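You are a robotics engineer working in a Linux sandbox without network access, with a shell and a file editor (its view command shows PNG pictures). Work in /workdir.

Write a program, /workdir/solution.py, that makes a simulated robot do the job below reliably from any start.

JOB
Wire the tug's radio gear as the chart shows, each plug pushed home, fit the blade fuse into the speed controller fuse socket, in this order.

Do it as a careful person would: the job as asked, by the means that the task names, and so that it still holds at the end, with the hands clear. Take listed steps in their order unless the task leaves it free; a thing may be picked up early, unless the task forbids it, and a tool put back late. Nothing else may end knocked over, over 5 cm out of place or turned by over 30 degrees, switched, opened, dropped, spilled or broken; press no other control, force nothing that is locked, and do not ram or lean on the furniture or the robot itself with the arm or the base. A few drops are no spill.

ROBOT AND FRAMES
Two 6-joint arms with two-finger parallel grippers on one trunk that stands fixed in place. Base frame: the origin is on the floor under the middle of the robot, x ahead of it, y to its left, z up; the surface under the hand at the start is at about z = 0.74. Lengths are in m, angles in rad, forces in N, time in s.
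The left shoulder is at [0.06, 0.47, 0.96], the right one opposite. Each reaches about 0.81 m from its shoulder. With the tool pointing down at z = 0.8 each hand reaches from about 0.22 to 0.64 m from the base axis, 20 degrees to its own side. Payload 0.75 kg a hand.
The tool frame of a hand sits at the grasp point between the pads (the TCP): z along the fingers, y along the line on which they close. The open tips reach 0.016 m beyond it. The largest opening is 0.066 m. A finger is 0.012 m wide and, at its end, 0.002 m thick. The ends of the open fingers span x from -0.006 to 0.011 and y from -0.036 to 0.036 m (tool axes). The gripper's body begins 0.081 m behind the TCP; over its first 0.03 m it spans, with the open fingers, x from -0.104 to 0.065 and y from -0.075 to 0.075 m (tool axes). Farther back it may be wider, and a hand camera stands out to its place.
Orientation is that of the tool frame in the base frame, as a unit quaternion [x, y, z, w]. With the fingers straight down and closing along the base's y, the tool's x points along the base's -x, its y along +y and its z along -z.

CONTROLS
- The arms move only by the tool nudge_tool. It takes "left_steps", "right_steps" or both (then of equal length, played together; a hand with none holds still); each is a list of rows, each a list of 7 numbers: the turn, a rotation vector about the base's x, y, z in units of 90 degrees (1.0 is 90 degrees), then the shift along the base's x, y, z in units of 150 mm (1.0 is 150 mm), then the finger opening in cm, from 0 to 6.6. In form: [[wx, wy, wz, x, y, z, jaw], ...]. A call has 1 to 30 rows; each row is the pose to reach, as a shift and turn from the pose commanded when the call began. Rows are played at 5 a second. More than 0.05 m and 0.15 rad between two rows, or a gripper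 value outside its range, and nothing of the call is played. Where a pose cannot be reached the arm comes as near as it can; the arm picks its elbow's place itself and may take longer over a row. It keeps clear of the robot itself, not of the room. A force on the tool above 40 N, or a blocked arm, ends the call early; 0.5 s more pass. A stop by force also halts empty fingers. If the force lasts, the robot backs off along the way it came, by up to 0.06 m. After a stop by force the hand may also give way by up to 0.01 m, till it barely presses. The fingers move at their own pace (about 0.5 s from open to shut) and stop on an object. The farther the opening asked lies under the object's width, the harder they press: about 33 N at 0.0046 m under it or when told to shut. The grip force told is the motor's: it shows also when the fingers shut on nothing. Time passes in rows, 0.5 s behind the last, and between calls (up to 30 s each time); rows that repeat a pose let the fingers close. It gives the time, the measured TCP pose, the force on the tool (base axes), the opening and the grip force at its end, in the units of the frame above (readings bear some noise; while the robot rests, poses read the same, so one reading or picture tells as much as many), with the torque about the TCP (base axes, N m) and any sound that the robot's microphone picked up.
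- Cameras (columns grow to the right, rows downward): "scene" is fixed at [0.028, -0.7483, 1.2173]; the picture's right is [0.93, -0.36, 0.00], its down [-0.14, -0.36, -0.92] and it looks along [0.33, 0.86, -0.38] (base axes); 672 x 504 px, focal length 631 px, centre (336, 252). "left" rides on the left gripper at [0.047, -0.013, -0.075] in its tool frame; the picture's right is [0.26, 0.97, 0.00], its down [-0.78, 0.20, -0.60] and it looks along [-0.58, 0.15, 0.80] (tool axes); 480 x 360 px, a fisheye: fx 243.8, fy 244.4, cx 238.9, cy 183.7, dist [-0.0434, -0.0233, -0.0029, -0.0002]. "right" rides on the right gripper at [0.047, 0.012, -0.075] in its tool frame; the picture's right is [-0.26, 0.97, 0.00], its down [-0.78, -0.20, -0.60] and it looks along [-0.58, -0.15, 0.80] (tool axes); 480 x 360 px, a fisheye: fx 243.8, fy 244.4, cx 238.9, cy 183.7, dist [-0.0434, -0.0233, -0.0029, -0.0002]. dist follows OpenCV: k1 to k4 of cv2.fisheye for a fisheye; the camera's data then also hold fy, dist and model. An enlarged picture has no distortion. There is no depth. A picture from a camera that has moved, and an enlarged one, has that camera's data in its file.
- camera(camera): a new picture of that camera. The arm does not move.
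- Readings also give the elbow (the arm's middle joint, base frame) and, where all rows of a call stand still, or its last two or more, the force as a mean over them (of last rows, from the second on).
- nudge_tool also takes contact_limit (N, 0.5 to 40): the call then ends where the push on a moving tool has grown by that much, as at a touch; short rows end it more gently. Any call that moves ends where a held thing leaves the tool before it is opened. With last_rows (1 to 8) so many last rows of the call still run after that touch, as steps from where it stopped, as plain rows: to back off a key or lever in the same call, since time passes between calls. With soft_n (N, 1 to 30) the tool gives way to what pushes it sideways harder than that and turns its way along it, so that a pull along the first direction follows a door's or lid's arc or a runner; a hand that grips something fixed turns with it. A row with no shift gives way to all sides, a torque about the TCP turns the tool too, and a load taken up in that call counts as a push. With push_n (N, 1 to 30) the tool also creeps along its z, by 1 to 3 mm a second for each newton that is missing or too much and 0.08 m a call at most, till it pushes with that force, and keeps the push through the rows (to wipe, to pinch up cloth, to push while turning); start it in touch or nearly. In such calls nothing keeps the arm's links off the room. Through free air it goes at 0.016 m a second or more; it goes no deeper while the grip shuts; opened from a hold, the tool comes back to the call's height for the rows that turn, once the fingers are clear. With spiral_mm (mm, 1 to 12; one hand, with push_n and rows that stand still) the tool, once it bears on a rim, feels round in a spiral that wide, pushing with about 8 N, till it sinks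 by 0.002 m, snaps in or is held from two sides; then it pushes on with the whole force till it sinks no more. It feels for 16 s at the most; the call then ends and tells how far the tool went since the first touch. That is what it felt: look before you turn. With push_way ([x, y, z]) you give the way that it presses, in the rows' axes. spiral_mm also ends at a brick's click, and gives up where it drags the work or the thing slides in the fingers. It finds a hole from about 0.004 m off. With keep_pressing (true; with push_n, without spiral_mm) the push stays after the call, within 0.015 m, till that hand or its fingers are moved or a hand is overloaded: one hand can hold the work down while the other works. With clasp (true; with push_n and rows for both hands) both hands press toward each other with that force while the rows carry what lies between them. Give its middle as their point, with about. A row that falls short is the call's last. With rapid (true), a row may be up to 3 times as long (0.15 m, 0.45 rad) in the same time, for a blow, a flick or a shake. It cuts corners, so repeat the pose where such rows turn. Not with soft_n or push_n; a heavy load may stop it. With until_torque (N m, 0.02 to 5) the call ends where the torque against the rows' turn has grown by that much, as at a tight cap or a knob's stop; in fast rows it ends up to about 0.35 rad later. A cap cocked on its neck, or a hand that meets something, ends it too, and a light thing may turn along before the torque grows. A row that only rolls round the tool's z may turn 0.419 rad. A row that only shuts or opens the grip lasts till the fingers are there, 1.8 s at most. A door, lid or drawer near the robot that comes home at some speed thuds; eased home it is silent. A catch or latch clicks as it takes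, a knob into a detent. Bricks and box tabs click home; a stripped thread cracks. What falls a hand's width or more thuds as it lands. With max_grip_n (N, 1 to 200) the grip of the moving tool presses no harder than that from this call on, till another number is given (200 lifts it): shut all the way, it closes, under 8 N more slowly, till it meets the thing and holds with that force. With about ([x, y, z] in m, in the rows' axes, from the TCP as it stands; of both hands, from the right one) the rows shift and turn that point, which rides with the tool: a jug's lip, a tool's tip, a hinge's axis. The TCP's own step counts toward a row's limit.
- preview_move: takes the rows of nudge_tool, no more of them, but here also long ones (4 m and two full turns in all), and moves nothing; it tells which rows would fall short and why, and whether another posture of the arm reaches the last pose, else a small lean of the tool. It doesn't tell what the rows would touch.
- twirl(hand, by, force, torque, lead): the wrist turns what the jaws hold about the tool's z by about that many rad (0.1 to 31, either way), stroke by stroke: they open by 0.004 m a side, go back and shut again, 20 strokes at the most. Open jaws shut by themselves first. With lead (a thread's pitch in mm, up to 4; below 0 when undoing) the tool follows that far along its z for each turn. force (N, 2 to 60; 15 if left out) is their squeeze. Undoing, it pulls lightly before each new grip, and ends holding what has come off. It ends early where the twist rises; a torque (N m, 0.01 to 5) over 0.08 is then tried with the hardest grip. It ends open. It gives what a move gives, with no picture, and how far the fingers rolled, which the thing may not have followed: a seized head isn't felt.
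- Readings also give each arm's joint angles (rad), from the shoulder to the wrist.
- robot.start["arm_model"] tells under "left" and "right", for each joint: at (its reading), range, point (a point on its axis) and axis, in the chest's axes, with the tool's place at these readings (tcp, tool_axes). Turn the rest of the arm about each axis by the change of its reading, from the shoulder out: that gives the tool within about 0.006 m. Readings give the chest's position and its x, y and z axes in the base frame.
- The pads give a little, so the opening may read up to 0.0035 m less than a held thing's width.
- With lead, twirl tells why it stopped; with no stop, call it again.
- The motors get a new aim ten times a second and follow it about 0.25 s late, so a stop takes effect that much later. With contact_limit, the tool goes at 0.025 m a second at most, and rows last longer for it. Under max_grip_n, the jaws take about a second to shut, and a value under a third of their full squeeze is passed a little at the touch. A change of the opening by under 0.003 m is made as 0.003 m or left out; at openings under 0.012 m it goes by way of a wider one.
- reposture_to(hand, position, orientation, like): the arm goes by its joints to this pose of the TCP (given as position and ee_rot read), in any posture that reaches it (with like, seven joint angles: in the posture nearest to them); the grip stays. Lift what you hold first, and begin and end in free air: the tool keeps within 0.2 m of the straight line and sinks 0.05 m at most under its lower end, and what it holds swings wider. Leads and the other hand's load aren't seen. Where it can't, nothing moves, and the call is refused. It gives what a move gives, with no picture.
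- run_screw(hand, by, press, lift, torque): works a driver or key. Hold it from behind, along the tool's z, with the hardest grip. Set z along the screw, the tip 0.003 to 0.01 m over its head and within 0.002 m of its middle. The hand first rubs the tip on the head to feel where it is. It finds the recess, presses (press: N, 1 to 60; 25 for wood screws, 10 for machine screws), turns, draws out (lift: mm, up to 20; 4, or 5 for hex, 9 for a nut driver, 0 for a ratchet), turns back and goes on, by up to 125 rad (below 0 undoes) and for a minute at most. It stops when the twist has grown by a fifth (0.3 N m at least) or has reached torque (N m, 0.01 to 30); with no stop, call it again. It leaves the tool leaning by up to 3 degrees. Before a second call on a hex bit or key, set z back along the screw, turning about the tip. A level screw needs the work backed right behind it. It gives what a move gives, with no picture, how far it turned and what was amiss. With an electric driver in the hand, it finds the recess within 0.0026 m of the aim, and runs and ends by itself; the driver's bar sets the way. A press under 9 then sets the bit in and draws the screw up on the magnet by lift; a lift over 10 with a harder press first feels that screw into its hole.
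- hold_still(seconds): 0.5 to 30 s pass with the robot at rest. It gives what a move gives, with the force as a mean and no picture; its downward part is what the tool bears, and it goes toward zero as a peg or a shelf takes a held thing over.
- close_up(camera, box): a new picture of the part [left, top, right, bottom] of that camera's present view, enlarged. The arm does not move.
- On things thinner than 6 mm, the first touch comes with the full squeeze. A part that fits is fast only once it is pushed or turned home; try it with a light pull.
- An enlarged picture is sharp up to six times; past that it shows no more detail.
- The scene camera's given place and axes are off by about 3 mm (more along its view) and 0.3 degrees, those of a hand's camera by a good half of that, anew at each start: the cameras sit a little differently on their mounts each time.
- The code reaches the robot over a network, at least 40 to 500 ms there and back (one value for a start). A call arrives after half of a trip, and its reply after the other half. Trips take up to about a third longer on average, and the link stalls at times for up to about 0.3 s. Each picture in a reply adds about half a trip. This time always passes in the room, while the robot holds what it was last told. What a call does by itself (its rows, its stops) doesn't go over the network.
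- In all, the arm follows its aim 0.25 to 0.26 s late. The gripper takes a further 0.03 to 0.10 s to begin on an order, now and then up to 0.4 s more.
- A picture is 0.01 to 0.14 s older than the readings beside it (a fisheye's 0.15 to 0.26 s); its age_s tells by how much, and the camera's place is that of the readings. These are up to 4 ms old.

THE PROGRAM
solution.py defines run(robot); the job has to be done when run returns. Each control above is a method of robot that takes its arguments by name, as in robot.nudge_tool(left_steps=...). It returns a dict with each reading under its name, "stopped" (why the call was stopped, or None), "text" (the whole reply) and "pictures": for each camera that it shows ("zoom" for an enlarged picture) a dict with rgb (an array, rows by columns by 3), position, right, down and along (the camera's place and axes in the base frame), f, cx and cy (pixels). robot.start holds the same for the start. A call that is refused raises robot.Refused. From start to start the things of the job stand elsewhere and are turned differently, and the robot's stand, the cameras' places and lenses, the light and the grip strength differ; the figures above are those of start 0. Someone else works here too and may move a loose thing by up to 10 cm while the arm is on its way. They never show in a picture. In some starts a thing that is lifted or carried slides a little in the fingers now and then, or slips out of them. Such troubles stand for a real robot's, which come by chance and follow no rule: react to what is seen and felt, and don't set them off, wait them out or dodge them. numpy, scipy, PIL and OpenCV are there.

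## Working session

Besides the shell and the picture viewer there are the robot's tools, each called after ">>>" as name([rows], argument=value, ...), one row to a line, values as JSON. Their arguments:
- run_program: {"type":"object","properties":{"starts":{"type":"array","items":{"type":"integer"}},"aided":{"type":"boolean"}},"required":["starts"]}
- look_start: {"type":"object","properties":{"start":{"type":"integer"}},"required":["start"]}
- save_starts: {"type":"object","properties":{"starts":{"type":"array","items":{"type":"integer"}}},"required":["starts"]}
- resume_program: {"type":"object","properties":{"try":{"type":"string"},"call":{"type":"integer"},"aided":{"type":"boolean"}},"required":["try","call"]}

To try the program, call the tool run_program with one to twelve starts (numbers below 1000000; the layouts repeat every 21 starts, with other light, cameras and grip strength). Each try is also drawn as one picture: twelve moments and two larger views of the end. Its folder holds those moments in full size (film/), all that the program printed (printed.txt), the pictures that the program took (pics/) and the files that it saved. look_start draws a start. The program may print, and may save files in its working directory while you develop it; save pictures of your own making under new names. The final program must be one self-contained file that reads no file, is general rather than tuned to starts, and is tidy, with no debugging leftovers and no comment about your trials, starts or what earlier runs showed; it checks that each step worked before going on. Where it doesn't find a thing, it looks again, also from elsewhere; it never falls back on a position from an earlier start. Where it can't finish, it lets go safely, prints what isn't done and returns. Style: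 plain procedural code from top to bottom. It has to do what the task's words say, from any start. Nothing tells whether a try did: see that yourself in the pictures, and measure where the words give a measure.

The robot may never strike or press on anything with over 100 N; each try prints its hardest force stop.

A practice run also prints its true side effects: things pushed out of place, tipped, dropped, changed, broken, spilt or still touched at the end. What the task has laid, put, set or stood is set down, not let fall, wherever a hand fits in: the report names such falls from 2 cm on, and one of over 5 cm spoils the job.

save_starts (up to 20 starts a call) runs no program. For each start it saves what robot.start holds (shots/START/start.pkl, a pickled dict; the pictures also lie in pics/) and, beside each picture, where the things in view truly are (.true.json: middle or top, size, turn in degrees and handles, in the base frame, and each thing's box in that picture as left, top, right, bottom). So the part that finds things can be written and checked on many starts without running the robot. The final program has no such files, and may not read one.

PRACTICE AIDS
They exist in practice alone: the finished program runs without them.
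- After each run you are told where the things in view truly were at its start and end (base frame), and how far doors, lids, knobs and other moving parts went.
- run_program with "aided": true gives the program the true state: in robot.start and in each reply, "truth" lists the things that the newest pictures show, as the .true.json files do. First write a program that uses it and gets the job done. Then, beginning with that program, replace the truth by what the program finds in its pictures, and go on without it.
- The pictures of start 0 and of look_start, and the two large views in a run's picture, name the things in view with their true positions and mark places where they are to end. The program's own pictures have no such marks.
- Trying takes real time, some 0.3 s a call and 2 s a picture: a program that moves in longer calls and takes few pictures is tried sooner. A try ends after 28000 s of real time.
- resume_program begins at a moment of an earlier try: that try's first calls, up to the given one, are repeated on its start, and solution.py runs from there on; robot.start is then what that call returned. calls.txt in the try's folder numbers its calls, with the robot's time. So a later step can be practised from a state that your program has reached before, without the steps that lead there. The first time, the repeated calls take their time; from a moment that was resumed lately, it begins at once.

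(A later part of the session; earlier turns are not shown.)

>>> resume_program(try="033_start106", call=285, aided=true)

```text
start 106: the program ran to its end; ended at 1108 s after 403 calls; force stops 0; side effects: none; picture: runs/034_start106/film.png
truly, at the start (base frame, m): red lead middle [0.418, 0.146, 0.743]; red plug middle [0.369, 0.267, 0.747], turned -160.0 degrees; red plug middle [0.472, 0.026, 0.747], turned 22.0 degrees; yellow lead middle [0.232, 0.087, 0.743]; yellow plug middle [0.214, 0.268, 0.747], turned -1.0 degrees; yellow plug middle [0.251, -0.094, 0.747], turned 2.0 degrees; blue lead middle [0.44, 0.073, 0.744]; blue plug middle [0.395, 0.216, 0.746], turned 26.0 degrees; blue plug middle [0.466, -0.073, 0.746], turned -172.0 degrees; green lead middle [0.428, 0.17, 0.745]; green plug middle [0.439, 0.348, 0.746], turned -3.0 degrees; green plug middle [0.415, -0.009, 0.746], turned 177.0 degrees; blade fuse middle [0.313, 0.34, 0.744], turned -58.0 degrees; propeller nozzle middle [0.315, -0.31, 0.758], turned -90.0 degrees; new propeller middle [0.455, -0.3, 0.757], turned -90.0 degrees
truly, at the end (base frame, m): red lead middle [0.429, 0.241, 0.774]; red plug middle [0.501, 0.28, 0.782], turned -90.0 degrees; red plug middle [0.501, 0.212, 0.782], turned 97.0 degrees; yellow lead middle [0.416, 0.27, 0.768]; yellow plug middle [0.501, 0.345, 0.782], turned 90.0 degrees; yellow plug middle [0.5, 0.168, 0.782], turned 91.0 degrees; blue lead middle [0.427, 0.063, 0.797]; blue plug middle [0.503, 0.123, 0.782], turned -88.0 degrees; blue plug middle [0.503, -0.003, 0.782], turned -94.0 degrees; green lead middle [0.419, -0.035, 0.765]; green plug middle [0.503, 0.042, 0.782], turned 90.0 degrees; green plug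 middle [0.503, -0.135, 0.782], turned 89.0 degrees; blade fuse middle [0.555, 0.135, 0.814], turned 90.0 degrees; propeller nozzle middle [0.315, -0.31, 0.758], turned -90.0 degrees; new propeller middle [0.455, -0.3, 0.757], turned -90.0 degrees; spinner nut middle [0.285, -0.44, 0.752], turned -90.0 degrees
{'fuse': 'orange', 'motor IN': 'yellow', 'CH1': 'green', 'servo IN': 'green', 'SIGNAL': 'blue', 'MOTOR': 'yellow', 'CH2': 'blue', 'BATT': 'red', 'battery OUT': 'red'}
```

```bash
cd /workdir; ./ev 034_start106 130; grep SURVEY runs/034_start106/notes.txt | sed "s/np.float64//g; s/\.0//g; s/'//g" | cut -c1-150; cat > x7.py <<'EOF'
MOST_MOVES = 26
EOF
./mk x7.py
```

```text
[21] MOVE left blue [-0.1863 -0.0743] CH2 5.8 
[80] MOVE left cable [-0.095   0.0431] [-0.185  0.04 ] 4.7 
[97] MOVE left cable [-0.1513 -0.0044] [-0.21 -0.01] 3.3 
[117] MOVE left cable [-0.2014 -0.0228] [-0.235 -0.06 ] 3.4 
[135] MOVE left red [-0.1837 -0.1037] BATT 1.3 
[188] MOVE left red [-0.2178  0.1848] battery OUT -7.5 
[261] MOVE left cable [-0.2437  0.1179] [-0.16   0.065] 4.6 
[282] MOVE left yellow [-0.2977  0.0832] motor IN -3.5 
[286] grip 1.7 pitch 12 inset 2.0 open 0.027 width 0.015 lean 20.0
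[337] MOVE left orange [0.0152 0.3424] fuse -15.7 
[403] SEATED 9 {'fuse': 'orange', 'motor IN': 'yellow', 'CH1': 'green', 'servo IN': 'green', 'SIGNAL': 'blue', 'MOTOR': 'yellow', 
real 859 s
[21] SURVEY {red} [(red, [-145, 167], 108), (blue, [-186, -74], -79), (red, [-42, -74], -66), (orange, [17, 342], -45)]
[80] SURVEY {red} [(red, [-146, 167], 108), (red, [-42, -73], -66), (orange, [17, 342], -45)]
[97] SURVEY {red} [(red, [-169, 172], 69), (red, [-89, -49], -29), (orange, [17, 342], -45)]
[117] SURVEY {red} [(red, [-184, 167], 60), (red, [-156, -63], -38), (orange, [17, 342], -45)]
[135] SURVEY {red} [(red, [-184, -104], -32), (orange, [17, 342], -45)]
[188] SURVEY {red, yellow} [(red, [-218, 185], 95), (orange, [17, 342], -45)]
[236] SURVEY {yellow} [(orange, [17, 342], -45)]
[243] SURVEY set() []
[252] SURVEY {yellow} [(orange, [19, 343], -46)]
[261] SURVEY {yellow} [(orange, [17, 342], -45)]
[282] SURVEY {yellow} [(yellow, [-298, 83], 148), (orange, [17, 342], -45)]
[337] SURVEY set() [(orange, [15, 342], -45)]
```

>>> run_program(starts=[110,111,112,113,114,115,116,117,118,119,120,127], aided=true)

```text
start 110: the program ran to its end; ended at 971 s after 732 calls; force stops 4, the hardest at 41 N; side effects: none; picture: runs/035_start110/film.png
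truly, at the start (base frame, m): red lead middle [0.418, -0.024, 0.744]; red plug middle [0.334, 0.078, 0.747], turned 48.0 degrees; red plug middle [0.476, -0.14, 0.747], turned -160.0 degrees; yellow lead middle [0.327, 0.189, 0.744]; yellow plug middle [0.367, 0.367, 0.747], turned 175.0 degrees; yellow plug middle [0.265, 0.019, 0.747], turned -21.0 degrees; blue lead middle [0.395, 0.047, 0.743]; blue plug middle [0.404, 0.196, 0.746], turned 177.0 degrees; blue plug middle [0.384, -0.102, 0.746], turned -4.0 degrees; green lead middle [0.298, 0.15, 0.743]; green plug middle [0.263, 0.325, 0.746], turned 11.0 degrees; green plug middle [0.333, -0.025, 0.746], turned -169.0 degrees; blade fuse middle [0.323, 0.246, 0.744], turned -97.0 degrees; propeller nozzle middle [0.315, -0.36, 0.758], turned -90.0 degrees; new propeller middle [0.455, -0.35, 0.757], turned -90.0 degrees
truly, at the end (base frame, m): red lead middle [0.427, 0.197, 0.777]; red plug middle [0.501, 0.23, 0.782], turned 90.0 degrees; red plug middle [0.5, 0.162, 0.783], turned 93.0 degrees; yellow lead middle [0.413, 0.21, 0.764]; yellow plug middle [0.501, 0.295, 0.782], turned 90.0 degrees; yellow plug middle [0.501, 0.118, 0.782], turned 92.0 degrees; blue lead middle [0.425, 0.015, 0.769]; blue plug middle [0.503, 0.073, 0.782], turned 89.0 degrees; blue plug middle [0.503, -0.053, 0.782], turned 88.0 degrees; green lead middle [0.416, -0.091, 0.767]; green plug middle [0.503, -0.008, 0.782], turned -88.0 degrees; green plug middle [0.503, -0.185, 0.782], turned -89.0 degrees; blade fuse middle [0.555, 0.085, 0.815], turned 90.0 degrees; propeller nozzle middle [0.315, -0.36, 0.758], turned -90.0 degrees
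All eight plugs and the fuse are home.

start 111: the program ran to its end; ended at 866 s after 556 calls; force stops 0; side effects: none; picture: runs/035_start111/film.png
truly, at the start (base frame, m): red lead middle [0.411, 0.16, 0.743]; red plug middle [0.434, 0.289, 0.747], turned -13.0 degrees; red plug middle [0.388, 0.03, 0.747], turned -30.0 degrees; yellow lead middle [0.307, 0.033, 0.743]; yellow plug middle [0.244, 0.204, 0.747], turned 12.0 degrees; yellow plug middle [0.369, -0.137, 0.747], turned 16.0 degrees; blue lead middle [0.423, -0.117, 0.743]; blue plug middle [0.473, 0.024, 0.746], turned 165.0 degrees; blue plug middle [0.37, -0.256, 0.746], turned -15.0 degrees; green lead middle [0.408, -0.126, 0.744]; green plug middle [0.339, 0.037, 0.746], turned 17.0 degrees; green plug middle [0.459, -0.292, 0.746], turned -177.0 degrees; blade fuse middle [0.441, 0.093, 0.744], turned 50.0 degrees; propeller nozzle middle [0.315, -0.41, 0.758], turned -90.0 degrees; new propeller middle [0.455, -0.4, 0.757], turned -90.0 degrees; wiring chart middle [0.753, -0.065, 0.873], turned -87.0 degrees
truly, at the end (base frame, m): red lead middle [0.429, 0.156, 0.771]; red plug middle [0.501, 0.18, 0.782], turned 80.0 degrees; red plug middle [0.501, 0.113, 0.782], turned -89.0 degrees; yellow lead middle [0.415, 0.161, 0.76]; yellow plug middle [0.501, 0.245, 0.782], turned 93.0 degrees; yellow plug middle [0.501, 0.068, 0.782], turned -106.0 degrees; blue lead middle [0.426, -0.035, 0.769]; blue plug middle [0.503, 0.023, 0.782], turned 90.0 degrees; blue plug middle [0.503, -0.103, 0.782], turned -88.0 degrees; green lead middle [0.418, -0.141, 0.762]; green plug middle [0.503, -0.058, 0.782], turned -89.0 degrees; green plug middle [0.503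, -0.235, 0.782], turned -89.0 degrees; blade fuse middle [0.555, 0.035, 0.815], turned 90.0 degrees
All eight plugs and the fuse are home.

start 112: the program ran to its end; ended at 1009 s after 675 calls; force stops 3, the hardest at 40 N; side effects: none; picture: runs/035_start112/film.png
truly, at the start (base frame, m): red lead middle [0.357, 0.02, 0.743]; red plug middle [0.377, 0.15, 0.748], turned -8.0 degrees; red plug middle [0.321, -0.106, 0.748], turned 161.0 degrees; yellow lead middle [0.344, -0.117, 0.743]; yellow plug middle [0.342, 0.065, 0.747], turned -179.0 degrees; yellow plug middle [0.344, -0.298, 0.747], turned 0.0 degrees; blue lead middle [0.446, -0.119, 0.743]; blue plug middle [0.434, 0.029, 0.746], turned -175.0 degrees; blue plug middle [0.456, -0.268, 0.746], turned 4.0 degrees; green lead middle [0.416, 0.017, 0.743]; green plug middle [0.436, 0.195, 0.746], turned -7.0 degrees; green plug middle [0.398, -0.161, 0.746], turned 174.0 degrees; blade fuse middle [0.49, 0.273, 0.744], turned -67.0 degrees
truly, at the end (base frame, m): red lead middle [0.429, 0.104, 0.773]; red plug middle [0.501, 0.13, 0.782], turned -81.0 degrees; red plug middle [0.501, 0.063, 0.782], turned -85.0 degrees; yellow lead middle [0.428, 0.105, 0.77]; yellow plug middle [0.501, 0.195, 0.783], turned -91.0 degrees; yellow plug middle [0.501, 0.018, 0.782], turned 90.0 degrees; blue lead middle [0.427, -0.083, 0.766]; blue plug middle [0.503, -0.027, 0.782], turned 88.0 degrees; blue plug middle [0.503, -0.153, 0.782], turned 90.0 degrees; green lead middle [0.417, -0.193, 0.763]; green plug middle [0.503, -0.108, 0.782], turned 88.0 degrees; green plug middle [0.503, -0.285, 0.782], turned -92.0 degrees; blade fuse middle [0.555, -0.015, 0.815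], turned 90.0 degrees
All eight plugs and the fuse are home.

start 113: the program ran to its end; ended at 1107 s after 656 calls; force stops 0; side effects: none; picture: runs/035_start113/film.png
truly, at the start (base frame, m): red lead middle [0.383, -0.09, 0.743]; red plug middle [0.363, 0.038, 0.747], turned -175.0 degrees; red plug middle [0.412, -0.217, 0.747], turned 7.0 degrees; yellow lead middle [0.23, -0.163, 0.743]; yellow plug middle [0.234, 0.018, 0.747], turned -8.0 degrees; yellow plug middle [0.226, -0.345, 0.747], turned -5.0 degrees; blue lead middle [0.438, -0.185, 0.743]; blue plug middle [0.434, -0.036, 0.746], turned -178.0 degrees; blue plug middle [0.44, -0.334, 0.746], turned 1.0 degrees; green lead middle [0.39, -0.026, 0.744]; green plug middle [0.403, 0.151, 0.746], turned -169.0 degrees; green plug middle [0.355, -0.202, 0.746], turned -7.0 degrees; blade fuse middle [0.263, 0.15, 0.744], turned 66.0 degrees
truly, at the end (base frame, m): red lead middle [0.427, 0.048, 0.774]; red plug middle [0.501, 0.08, 0.782], turned 91.0 degrees; red plug middle [0.501, 0.013, 0.783], turned 91.0 degrees; yellow lead middle [0.414, 0.057, 0.762]; yellow plug middle [0.5, 0.145, 0.783], turned 81.0 degrees; yellow plug middle [0.5, -0.033, 0.782], turned -83.0 degrees; blue lead middle [0.427, -0.135, 0.766]; blue plug middle [0.503, -0.077, 0.782], turned 90.0 degrees; blue plug middle [0.503, -0.203, 0.782], turned 91.0 degrees; green lead middle [0.417, -0.237, 0.764]; green plug middle [0.503, -0.158, 0.782], turned -90.0 degrees; green plug middle [0.503, -0.335, 0.782], turned 89.0 degrees; blade fuse middle [0.555, -0.065, 0.815], turned 90.0 degrees
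All eight plugs and the fuse are home.

start 114: the program ran to its end; ended at 1035 s after 608 calls; force stops 1, the hardest at 40 N; side effects: none; picture: runs/035_start114/film.png
truly, at the start (base frame, m): red lead middle [0.356, -0.099, 0.743]; red plug middle [0.358, 0.032, 0.747], turned -6.0 degrees; red plug middle [0.379, -0.229, 0.747], turned -163.0 degrees; yellow lead middle [0.305, -0.186, 0.743]; yellow plug middle [0.247, -0.016, 0.747], turned -168.0 degrees; yellow plug middle [0.369, -0.355, 0.747], turned 19.0 degrees; blue lead middle [0.447, -0.129, 0.743]; blue plug middle [0.452, 0.02, 0.746], turned 178.0 degrees; blue plug middle [0.44, -0.278, 0.746], turned -3.0 degrees; green lead middle [0.297, -0.153, 0.744]; green plug middle [0.315, 0.025, 0.746], turned -3.0 degrees; green plug middle [0.293, -0.332, 0.746], turned -172.0 degrees; blade fuse middle [0.429, 0.159, 0.744], turned 13.0 degrees
truly, at the end (base frame, m): red lead middle [0.428, 0.048, 0.773]; red plug middle [0.501, 0.08, 0.782], turned 91.0 degrees; red plug middle [0.501, 0.013, 0.782], turned 90.0 degrees; yellow lead middle [0.413, 0.059, 0.762]; yellow plug middle [0.5, 0.144, 0.782], turned 93.0 degrees; yellow plug middle [0.501, -0.032, 0.782], turned 93.0 degrees; blue lead middle [0.426, -0.134, 0.768]; blue plug middle [0.503, -0.077, 0.782], turned 89.0 degrees; blue plug middle [0.503, -0.203, 0.782], turned 87.0 degrees; green lead middle [0.416, -0.241, 0.767]; green plug middle [0.503, -0.158, 0.782], turned 89.0 degrees; green plug middle [0.503, -0.335, 0.782], turned 90.0 degrees; blade fuse middle [0.555, -0.065, 0.815], turned 90.0 degrees
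All eight plugs and the fuse are home.

start 115: the program ran to its end; ended at 790 s after 557 calls; force stops 0; side effects: none; picture: runs/035_start115/film.png
truly, at the start (base frame, m): red lead middle [0.37, -0.055, 0.743]; red plug middle [0.377, 0.077, 0.747], turned -5.0 degrees; red plug middle [0.364, -0.186, 0.747], turned -22.0 degrees; yellow lead middle [0.241, 0.101, 0.743]; yellow plug middle [0.222, 0.282, 0.747], turned -1.0 degrees; yellow plug middle [0.261, -0.08, 0.747], turned 2.0 degrees; blue lead middle [0.422, -0.145, 0.743]; blue plug middle [0.432, 0.004, 0.746], turned 176.0 degrees; blue plug middle [0.41, -0.293, 0.746], turned -5.0 degrees; green lead middle [0.304, -0.074, 0.743]; green plug middle [0.308, 0.105, 0.746], turned -2.0 degrees; green plug middle [0.302, -0.253, 0.746], turned 180.0 degrees; blade fuse middle [0.35, 0.18, 0.744], turned 117.0 degrees; propeller nozzle middle [0.315, -0.46, 0.758], turned -90.0 degrees; new propeller middle [0.455, -0.45, 0.757], turned -90.0 degrees
truly, at the end (base frame, m): red lead middle [0.427, 0.096, 0.775]; red plug middle [0.501, 0.13, 0.782], turned 91.0 degrees; red plug middle [0.5, 0.063, 0.783], turned 97.0 degrees; yellow lead middle [0.413, 0.109, 0.763]; yellow plug middle [0.501, 0.195, 0.783], turned 88.0 degrees; yellow plug middle [0.501, 0.018, 0.782], turned 96.0 degrees; blue lead middle [0.426, -0.085, 0.768]; blue plug middle [0.503, -0.027, 0.782], turned -93.0 degrees; blue plug middle [0.503, -0.153, 0.782], turned -91.0 degrees; green lead middle [0.416, -0.192, 0.767]; green plug middle [0.503, -0.108, 0.782], turned 85.0 degrees; green plug middle [0.503, -0.285, 0.782], turned -95.0 degrees; blade fuse middle [0.555, -0.015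, 0.815], turned 90.0 degrees
All eight plugs and the fuse are home.

start 116: the program ran to its end; ended at 830 s after 611 calls; force stops 1, the hardest at 40 N; side effects: none; picture: runs/035_start116/film.png
truly, at the start (base frame, m): red lead middle [0.357, 0.019, 0.743]; red plug middle [0.365, 0.151, 0.747], turned -7.0 degrees; red plug middle [0.349, -0.112, 0.747], turned -20.0 degrees; yellow lead middle [0.319, -0.099, 0.743]; yellow plug middle [0.268, 0.075, 0.747], turned 15.0 degrees; yellow plug middle [0.39, -0.266, 0.747], turned -150.0 degrees; blue lead middle [0.467, -0.19, 0.743]; blue plug middle [0.447, -0.043, 0.746], turned -172.0 degrees; blue plug middle [0.484, -0.338, 0.746], turned 7.0 degrees; green lead middle [0.347, -0.221, 0.744]; green plug middle [0.341, -0.046, 0.747], turned -9.0 degrees; green plug middle [0.387, -0.394, 0.746], turned -165.0 degrees; blade fuse middle [0.444, 0.043, 0.744], turned -113.0 degrees; propeller nozzle middle [0.315, -0.46, 0.758], turned -90.0 degrees
truly, at the end (base frame, m): red lead middle [0.428, 0.097, 0.771]; red plug middle [0.501, 0.13, 0.782], turned -85.0 degrees; red plug middle [0.501, 0.062, 0.782], turned 94.0 degrees; yellow lead middle [0.413, 0.109, 0.765]; yellow plug middle [0.501, 0.194, 0.782], turned 91.0 degrees; yellow plug middle [0.501, 0.018, 0.783], turned 92.0 degrees; blue lead middle [0.426, -0.085, 0.767]; blue plug middle [0.503, -0.027, 0.782], turned -89.0 degrees; blue plug middle [0.503, -0.153, 0.782], turned 89.0 degrees; green lead middle [0.416, -0.191, 0.766]; green plug middle [0.503, -0.108, 0.782], turned -100.0 degrees; green plug middle [0.503, -0.285, 0.782], turned -91.0 degrees; blade fuse middle [0.555, -0.015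, 0.815], turned 90.0 degrees
All eight plugs and the fuse are home.

start 117: the program ran to its end; ended at 759 s after 553 calls; force stops 0; side effects: none; picture: runs/035_start117/film.png
truly, at the start (base frame, m): red lead middle [0.419, 0.142, 0.743]; red plug middle [0.367, 0.264, 0.747], turned 20.0 degrees; red plug middle [0.47, 0.021, 0.747], turned -52.0 degrees; yellow lead middle [0.226, 0.16, 0.743]; yellow plug middle [0.227, 0.341, 0.747], turned -7.0 degrees; yellow plug middle [0.226, -0.022, 0.747], turned -4.0 degrees; blue lead middle [0.422, -0.116, 0.743]; blue plug middle [0.427, 0.033, 0.746], turned 178.0 degrees; blue plug middle [0.416, -0.265, 0.746], turned -3.0 degrees; green lead middle [0.353, 0.07, 0.743]; green plug middle [0.321, 0.246, 0.746], turned 10.0 degrees; green plug middle [0.387, -0.106, 0.746], turned -169.0 degrees; blade fuse middle [0.41, 0.168, 0.747], turned -165.0 degrees; propeller nozzle middle [0.315, -0.41, 0.758], turned -90.0 degrees; new propeller middle [0.455, -0.4, 0.757], turned -90.0 degrees; wiring chart middle [0.736, -0.003, 0.873], turned -94.0 degrees
truly, at the end (base frame, m): red lead middle [0.428, 0.154, 0.773]; red plug middle [0.501, 0.18, 0.783], turned 88.0 degrees; red plug middle [0.501, 0.113, 0.782], turned 95.0 degrees; yellow lead middle [0.413, 0.159, 0.763]; yellow plug middle [0.5, 0.244, 0.782], turned 90.0 degrees; yellow plug middle [0.501, 0.067, 0.782], turned 91.0 degrees; blue lead middle [0.425, -0.039, 0.769]; blue plug middle [0.503, 0.023, 0.782], turned 91.0 degrees; blue plug middle [0.503, -0.103, 0.782], turned 124.0 degrees; green lead middle [0.416, -0.141, 0.766]; green plug middle [0.503, -0.058, 0.782], turned 89.0 degrees; green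 plug middle [0.503, -0.235, 0.782], turned 91.0 degrees; blade fuse middle [0.555, 0.035, 0.815], turned 90.0 degrees
All eight plugs and the fuse are home.

start 118: the program ran to its end; ended at 1089 s after 689 calls; force stops 0; side effects: none; picture: runs/035_start118/film.png
truly, at the start (base frame, m): red lead middle [0.375, 0.05, 0.743]; red plug middle [0.375, 0.182, 0.747], turned -3.0 degrees; red plug middle [0.375, -0.082, 0.747], turned -20.0 degrees; yellow lead middle [0.235, -0.042, 0.743]; yellow plug middle [0.214, 0.138, 0.747], turned -1.0 degrees; yellow plug middle [0.256, -0.223, 0.747], turned 3.0 degrees; blue lead middle [0.471, -0.072, 0.743]; blue plug middle [0.475, 0.077, 0.746], turned 178.0 degrees; blue plug middle [0.464, -0.221, 0.746], turned -3.0 degrees; green lead middle [0.27, 0.046, 0.743]; green plug middle [0.243, 0.223, 0.746], turned 8.0 degrees; green plug middle [0.297, -0.131, 0.746], turned -171.0 degrees; blade fuse middle [0.4, 0.111, 0.744], turned -2.0 degrees; propeller nozzle middle [0.315, -0.41, 0.758], turned -90.0 degrees
truly, at the end (base frame, m): red lead middle [0.427, 0.148, 0.775]; red plug middle [0.5, 0.18, 0.783], turned 45.0 degrees; red plug middle [0.5, 0.112, 0.783], turned 102.0 degrees; yellow lead middle [0.414, 0.16, 0.76]; yellow plug middle [0.5, 0.245, 0.781], turned 112.0 degrees; yellow plug middle [0.5, 0.068, 0.783], turned -93.0 degrees; blue lead middle [0.426, -0.034, 0.768]; blue plug middle [0.503, 0.023, 0.782], turned 89.0 degrees; blue plug middle [0.503, -0.103, 0.782], turned 89.0 degrees; green lead middle [0.416, -0.141, 0.767]; green plug middle [0.503, -0.058, 0.782], turned 69.0 degrees; green plug middle [0.503, -0.235, 0.782], turned 88.0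 degrees; blade fuse middle [0.555, 0.035, 0.815], turned 90.0 degrees
All eight plugs and the fuse are home.

start 119: the program ran to its end; ended at 773 s after 548 calls; force stops 0; side effects: none; picture: runs/035_start119/film.png
truly, at the start (base frame, m): red lead middle [0.479, 0.162, 0.743]; red plug middle [0.474, 0.294, 0.747], turned -1.0 degrees; red plug middle [0.484, 0.031, 0.747], turned -17.0 degrees; yellow lead middle [0.291, 0.117, 0.743]; yellow plug middle [0.297, 0.298, 0.747], turned -9.0 degrees; yellow plug middle [0.285, -0.065, 0.747], turned -5.0 degrees; blue lead middle [0.409, -0.063, 0.743]; blue plug middle [0.446, 0.081, 0.746], turned 166.0 degrees; blue plug middle [0.372, -0.207, 0.746], turned -15.0 degrees; green lead middle [0.324, -0.094, 0.743]; green plug middle [0.329, 0.084, 0.746], turned -2.0 degrees; green plug middle [0.322, -0.274, 0.746], turned 179.0 degrees; blade fuse middle [0.432, 0.149, 0.744], turned 82.0 degrees; propeller nozzle middle [0.315, -0.41, 0.758], turned -90.0 degrees; new propeller middle [0.455, -0.4, 0.757], turned -90.0 degrees
truly, at the end (base frame, m): red lead middle [0.43, 0.157, 0.77]; red plug middle [0.501, 0.18, 0.782], turned -88.0 degrees; red plug middle [0.501, 0.113, 0.782], turned -92.0 degrees; yellow lead middle [0.414, 0.161, 0.761]; yellow plug middle [0.501, 0.245, 0.782], turned -92.0 degrees; yellow plug middle [0.501, 0.068, 0.782], turned -83.0 degrees; blue lead middle [0.426, -0.034, 0.768]; blue plug middle [0.503, 0.023, 0.782], turned 89.0 degrees; blue plug middle [0.503, -0.103, 0.782], turned -90.0 degrees; green lead middle [0.417, -0.141, 0.765]; green plug middle [0.503, -0.058, 0.782], turned -80.0 degrees; green plug middle [0.503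, -0.235, 0.782], turned -90.0 degrees; blade fuse middle [0.555, 0.035, 0.815], turned 90.0 degrees
All eight plugs and the fuse are home.

start 120: the program ran to its end; ended at 998 s after 546 calls; force stops 0; side effects: none; picture: runs/035_start120/film.png
truly, at the start (base frame, m): red lead middle [0.395, -0.001, 0.743]; red plug middle [0.399, 0.131, 0.747], turned -4.0 degrees; red plug middle [0.391, -0.132, 0.747], turned -21.0 degrees; yellow lead middle [0.256, 0.113, 0.743]; yellow plug middle [0.232, 0.293, 0.747], turned 1.0 degrees; yellow plug middle [0.28, -0.067, 0.747], turned 4.0 degrees; blue lead middle [0.459, -0.033, 0.743]; blue plug middle [0.483, 0.114, 0.746], turned 171.0 degrees; blue plug middle [0.435, -0.18, 0.746], turned -10.0 degrees; green lead middle [0.324, -0.101, 0.743]; green plug middle [0.31, 0.078, 0.746], turned 4.0 degrees; green plug middle [0.34, -0.279, 0.746], turned -175.0 degrees; blade fuse middle [0.382, 0.207, 0.744], turned 172.0 degrees; propeller nozzle middle [0.315, -0.41, 0.758], turned -90.0 degrees
truly, at the end (base frame, m): red lead middle [0.428, 0.153, 0.773]; red plug middle [0.501, 0.18, 0.782], turned 91.0 degrees; red plug middle [0.5, 0.113, 0.783], turned -93.0 degrees; yellow lead middle [0.413, 0.16, 0.764]; yellow plug middle [0.5, 0.245, 0.783], turned 84.0 degrees; yellow plug middle [0.501, 0.068, 0.782], turned 92.0 degrees; blue lead middle [0.426, -0.035, 0.769]; blue plug middle [0.503, 0.023, 0.782], turned 91.0 degrees; blue plug middle [0.503, -0.103, 0.782], turned 91.0 degrees; green lead middle [0.416, -0.141, 0.767]; green plug middle [0.503, -0.058, 0.782], turned -88.0 degrees; green plug middle [0.503, -0.235, 0.782], turned -91.0 degrees;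 blade fuse middle [0.555, 0.035, 0.815], turned 90.0 degrees
All eight plugs and the fuse are home.

start 127: the program ran to its end; ended at 1308 s after 754 calls; force stops 1, the hardest at 40 N; side effects: none; picture: runs/035_start127/film.png
truly, at the start (base frame, m): red lead middle [0.418, 0.146, 0.743]; red plug middle [0.369, 0.267, 0.747], turned -160.0 degrees; red plug middle [0.472, 0.026, 0.747], turned 22.0 degrees; yellow lead middle [0.232, 0.087, 0.743]; yellow plug middle [0.214, 0.268, 0.747], turned -1.0 degrees; yellow plug middle [0.251, -0.094, 0.747], turned 2.0 degrees; blue lead middle [0.44, 0.073, 0.744]; blue plug middle [0.395, 0.216, 0.746], turned 26.0 degrees; blue plug middle [0.466, -0.073, 0.746], turned -172.0 degrees; green lead middle [0.428, 0.17, 0.745]; green plug middle [0.439, 0.348, 0.746], turned -3.0 degrees; green plug middle [0.415, -0.009, 0.746], turned 177.0 degrees; blade fuse middle [0.312, 0.34, 0.744], turned -58.0 degrees; propeller nozzle middle [0.315, -0.31, 0.758], turned -90.0 degrees; new propeller middle [0.455, -0.3, 0.757], turned -90.0 degrees
truly, at the end (base frame, m): red lead middle [0.431, 0.256, 0.765]; red plug middle [0.501, 0.28, 0.782], turned 94.0 degrees; red plug middle [0.501, 0.213, 0.782], turned 91.0 degrees; yellow lead middle [0.414, 0.26, 0.764]; yellow plug middle [0.5, 0.345, 0.782], turned -82.0 degrees; yellow plug middle [0.5, 0.167, 0.783], turned 105.0 degrees; blue lead middle [0.426, 0.067, 0.771]; blue plug middle [0.503, 0.123, 0.782], turned -90.0 degrees; blue plug middle [0.503, -0.003, 0.782], turned -136.0 degrees; green lead middle [0.421, -0.032, 0.765]; green plug middle [0.503, 0.042, 0.782], turned 95.0 degrees; green plug middle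 [0.503, -0.135, 0.782], turned 89.0 degrees; blade fuse middle [0.555, 0.135, 0.815], turned 90.0 degrees; propeller nozzle middle [0.315, -0.31, 0.758], turned -90.0 degrees
All eight plugs and the fuse are home.
```

```bash
cd /workdir; python3 final.py | head -1; for s in 110 111 112 113 114 115 116 117 118 119 120 127; do echo "== $s moves $(grep -c ' MOVE ' runs/035_start$s/notes.txt) tugs $(grep -c ' MOVE .* cable' runs/035_start$s/notes.txt)"; ./ev 035_start$s 150 | grep -v "MOVE \|SEATED\|^real\| grip "; done
```

```text
1704 lines; unused: set() ; longest 120
== 110 moves 12 tugs 0
[565] RESULT orange fuse False
[619] RESULT orange fuse False
[620]    <620> stopped in row 7 (left hand): the force on the tool passed its limit at 40 N (the readings are from after the stop); the commanded pose
[622]    <622> stopped in row 4 (left hand): the force on the tool passed its limit at 40 N (the readings are from after the stop); the commanded pose
[622] LOST 0.028
[623]    <623> stopped in row 5 (left hand): the force on the tool passed its limit at 41 N (the readings are from after the stop); the commanded pose
[624]    <624> stopped in row 6 (left hand): the force on the tool passed its limit at 41 N (the readings are from after the stop); the commanded pose
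[631]   marks right 6
[632] inspect fuse 3.8 0.8
[676] RESULT orange fuse False
== 111 moves 11 tugs 1
== 112 moves 11 tugs 0
[130]    <130> stopped in row 2 (right hand): the force on the tool passed its limit at 40 N (the readings are from after the stop); the commanded pos
[131] RESULT blue SIGNAL False
[571]    <571> stopped in row 2 (left hand): the force on the tool passed its limit at 40 N (the readings are from after the stop); the commanded pose
[572] RESULT orange fuse False
[616]    <616> stopped in row 2 (left hand): the force on the tool passed its limit at 40 N (the readings are from after the stop); the commanded pose
[617] RESULT orange fuse False
[655]   marks right 4
[658] inspect CH2 -1.5 0.1
[663] inspect CH1 -2.4 1.0
== 113 moves 13 tugs 0
[213] RESULT green CH1 False
[214] LOST 0.0
[219] inspect CH1 6.8 0.95
[444] NOT TAKEN no hold
[452] inspect motor IN 3.0 0.0
== 114 moves 12 tugs 0
[197]    <197> stopped in row 2 (right hand): the force on the tool passed its limit at 40 N (the readings are from after the stop); the commanded pos
[464] RESULT yellow motor IN False
[465] LOST 0.0
[470] inspect motor IN 7.3 0.84
== 115 moves 11 tugs 0
[544]   marks right 6
== 116 moves 12 tugs 0
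[502] NOT TAKEN no hold
[511] inspect fuse 3.0 0.0
[555] RESULT orange fuse False
== 117 moves 10 tugs 0
[540]   marks right 6
== 118 moves 13 tugs 0
[390] inspect motor IN 3.0 0.0
[427] LOST 0.0
[432] inspect motor IN 9.2 0.03
[546] LOST 0.0136
[558] inspect motor IN 3.0 0.0
== 119 moves 10 tugs 0
== 120 moves 10 tugs 0
[533]   marks right 6
== 127 moves 13 tugs 2
[222] RESULT blue SIGNAL False
[341]    <341> stopped in row 2 (left hand): the force on the tool passed its limit at 40 N (the readings are from after the stop); the commanded pose
[342] RESULT blue CH2 False
[546] RESULT yellow motor IN False
[547] LOST 0.0
[552] inspect motor IN 3.0 0.0
[700] RESULT orange fuse False
```

```bash
cd /workdir && f() { awk -v a=$2 -v b=$3 '{n=$1; gsub(/[][]/,"",n); if (n+0>=a && n+0<=b) print}' runs/035_start$1/notes.txt | grep -v " land " | cut -c1-${4:-150}; }; f 110 505 632 | awk '!/push/ || NR%3==0'; echo; f 110 632 720 | awk '!/push/ || NR%3==0' | grep -v "marks\|inspect"
```

```text
[505] again [  4.9 -17.4  -3. ] [-4.2 -1.7 -3.4] 0.0008 1.0
[505] grip 0.0833 pitch 42 inset 5.0 open 0.041 width 0.029 lean 0.0
[507] again [1.7 3.1 0.1] [-0.4  3.1 -0.6] 0.0007 0.9878
[510] down [-0.1  0.2 -2.3]
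[511] shut 0.0278
[517]   held [-0.2241  0.1395  0.2415] [ 0.3  0.1 -1.2] 0.9512
[518]   socket [-1.4 -0.4 -0.5] 0.8971
[518]     truth-est [0.5 0.4 0.7] at [ 44.  35. 112.] tilt 1 est 0.6
[523]   held [0.0161 0.0076 0.0864] [-0.008  -0.0122  0.0018] 0.9512
[524]   socket [-0.0503 -0.1787 -0.2544] 0.7941
[524]     truth-est [-0.1 -0.1  0.3] at [40. 35. 95.] tilt 0 est 0.5
[529] ENTER orange fuse roll -127.3 pitch 42.1
[533]   push 2.5 0.0 [-11.3  -0.4  -0.2] [-4.  6.  6.]
[536]   push 6.2 0.0 [-11.3  -0.1  -0.5] [-0. -2. 12.]
[539]   push 10.0 0.0 [-11.6   0.   -0.3] [ 3. -4. 17.]
[542]   push 12.0 0.0 [-6.2  0.   0.4] [ 4. -5. 19.]
[545]   push 15.8 0.0 [-5.6  0.   0.4] [-1.  1. 22.]
[548]   push 17.0 -1.4 [-4.9 -0.2  0.4] [ 4. -6. 26.]
[551]   push 17.0 -1.0 [-4.6 -0.2  0.3] [ 3. -6. 26.]
[554]   push 17.0 2.0 [-4.5 -0.2  0.4] [10. -8. 25.]
[557]   push 17.0 2.2 [-4.7 -0.   0.9] [ 18. -16.  21.]
[560]   push 17.0 0.0 [-4.5  0.1  0.9] [ 10. -12.  25.]
[563]   push 17.0 -2.2 [-4.4  0.2  0.8] [-0. -0. 25.]
[565] RESULT orange fuse False
[565]     truth-est [0.7 0.2 0.8] at [39. 35. 79.] tilt 3 est 0.9
[567]   held [-0.8  2.5  0.2] [-0.2425 -0.0105 -0.4892] 0.9512
[568]   socket [ 0.0065  0.2452 -0.426 ] 0.8382
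[568]     truth-est [-0.1 -0.3 -0.3] at [ 43.  35. 110.] tilt 3 est 2.9
[574]   held [-0.1383 -0.0758 -0.0008] [-0.2     0.0236  0.1369] 0.939
[575]   socket [-0.0785  0.4844 -0.1683] 0.5441
[575]     truth-est [ 0.8 -0.4  0.5] at [40. 34. 93.] tilt 0 est 0.4
[579] ENTER orange fuse roll -127.3 pitch 44.5
[582]   push 1.2 0.0 [-11.9  -0.8  -0.2] [-6.  6.  5.]
[585]   push 5.0 0.0 [-10.3  -0.3  -0.7] [ 3. -4.  8.]
[588]   push 6.2 0.0 [-8.8 -0.4 -0.8] [ 1.  1. 10.]
[591]   push 7.0 0.0 [-7.  -0.6 -0.8] [ 3. -1. 10.]
[594]   push 9.5 0.0 [-5.6 -0.4 -0.5] [ 5. -7. 15.]
[597]   push 13.2 0.0 [-5.4 -0.5 -0.8] [  8. -12.  21.]
[600]   push 17.0 0.0 [-5.  -0.6 -0.7] [ 13. -12.  25.]
[603]   push 17.0 -2.1 [-4.6 -0.3 -0.8] [ 4. -6. 24.]
[606]   push 17.0 1.0 [-3.8 -0.6 -0.3] [ 15. -14.  21.]
[609]   push 17.0 2.5 [-3.3 -0.7 -0. ] [ 15. -11.  23.]
[612]   push 17.0 1.5 [-3.2 -0.7  0.1] [ 14. -10.  22.]
[615]   push 17.0 -0.8 [-3.1 -0.7  0.2] [ 3. -4. 24.]
[618]   push 17.0 -3.0 [-2.7 -0.7 -0. ] [-3.  2. 25.]
[619] RESULT orange fuse False
[619]     truth-est [0.3 0.  0.6] at [39. 35. 77.] tilt 3 est 0.7
[620]    <620> stopped in row 7 (left hand): the force on the tool passed its limit at 40 N (the readings are from after the stop); the commanded pose
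[622]    <622> stopped in row 4 (left hand): the force on the tool passed its limit at 40 N (the readings are from after the stop); the commanded pose
[622] LOST 0.028
[623]    <623> stopped in row 5 (left hand): the force on the tool passed its limit at 41 N (the readings are from after the stop); the commanded pose
[624]    <624> stopped in row 6 (left hand): the force on the tool passed its limit at 41 N (the readings are from after the stop); the commanded pose
[630]   marks left 8
[631]   marks right 6
[632] inspect fuse 3.8 0.8

[634] fuses []
[634] SURVEY set() [('orange', [40.0, 35.0], 96)]
[634] MOVE left orange [0.04   0.0347] fuse -11.9 0.0038
[637] calib left True 12
[637]     [-0.3 -1.6 -4.6] [-0.5198 -0.0437 -0.7448]
[639] again [1.7 0.2 1. ] [-0.2952 -0.3331 -0.7239] 0.0826 0.9878
[639] grip 0.0833 pitch 42 inset 5.0 open 0.041 width 0.029 lean 0.0
[641] again [-0.3306  0.3977  0.4267] [-0.3 -0.  -1.2] 0.0829 0.9268
[642] down [ 1.  -1.4 -0.4]
[643] shut 0.0282
[648]   held [-0.1  1.4  0.5] [1.9 0.2 0.3] 0.8415
[649]   socket [-1.6 -0.4 -1.5] 0.8824
[649]     truth-est [ 0.7 -1.3 -1. ] at [ 42.  34. 109.] tilt 3 est 2.0
[655]   held [0.1081 0.1404 0.2872] [-0.0834 -0.0093  0.0292] 0.8415
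[656]   socket [-0.2712  0.475  -0.1894] 0.7647
[656]     truth-est [ 0.6 -0.6 -0.2] at [42. 33. 97.] tilt 3 est 0.8
[662]   held [ 0.1633 -0.3236  0.4653] [ 0.2289  0.1073 -0.0484] 0.9512
[663]   socket [-0.039  -0.2118 -0.1392] 0.6324
[663]     truth-est [ 0.7 -0.7 -0.2] at [40. 35. 93.] tilt 2 est 0.7
[664] ENTER orange fuse roll -127.3 pitch 43.2
[668]   push 2.5 0.0 [-12.8   0.6  -0.3] [ 1. -1.  7.]
[671]   push 6.2 0.0 [-12.7   0.7  -0.4] [-4.  5.  4.]
[674]   push 10.0 0.0 [-13.    0.3  -0.1] [ 1. -3. 18.]
[676] RESULT orange fuse False
[676]     truth-est [ 0.   0.1 -1. ] at [39. 34. 86.] tilt 0 est 1.0
[679]   held [0.3529 0.0959 0.3483] [ 0.1145  0.0641 -0.1139] 1.0
[680]   socket [0.324  0.3383 0.1889] 0.8824
[680]     truth-est [ 0.9 -0.3 -0.3] at [ 41.  34. 109.] tilt 1 est 0.4
[683]   held [ 0.0489 -0.3074  0.0835] [ 0.1405 -0.0087 -0.0032] 0.9756
[684]   socket [-0.1594 -0.4761  0.0574] 0.8382
[684]     truth-est [ 1.  -0.7  0.2] at [41. 35. 93.] tilt 1 est 0.2
[689] ENTER orange fuse roll -127.3 pitch 43.0
[692]   push 1.2 0.0 [-11.1  -0.   -1. ] [-3.  6.  4.]
[695]   push 3.8 0.0 [-9.2 -0.2 -1. ] [ 13. -12.  -2.]
[698]   push 5.8 0.0 [-7.   0.  -0.9] [-2.  5. 10.]
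[701]   push 9.5 0.0 [-6.2  0.1 -0.6] [ 11. -12.   9.]
[704]   push 12.0 0.0 [-5.3  0.1 -0.7] [ 7. -8. 12.]
[707]   push 14.5 0.0 [-4.4  0.3 -0.9] [ 10. -13.  23.]
[710]    <710> None ['heard: snap']
[712] RESULT orange fuse True
[712]     truth-est [0.2 0.4 0.4] at [39. 35. 75.] tilt 3 est 1.6
```

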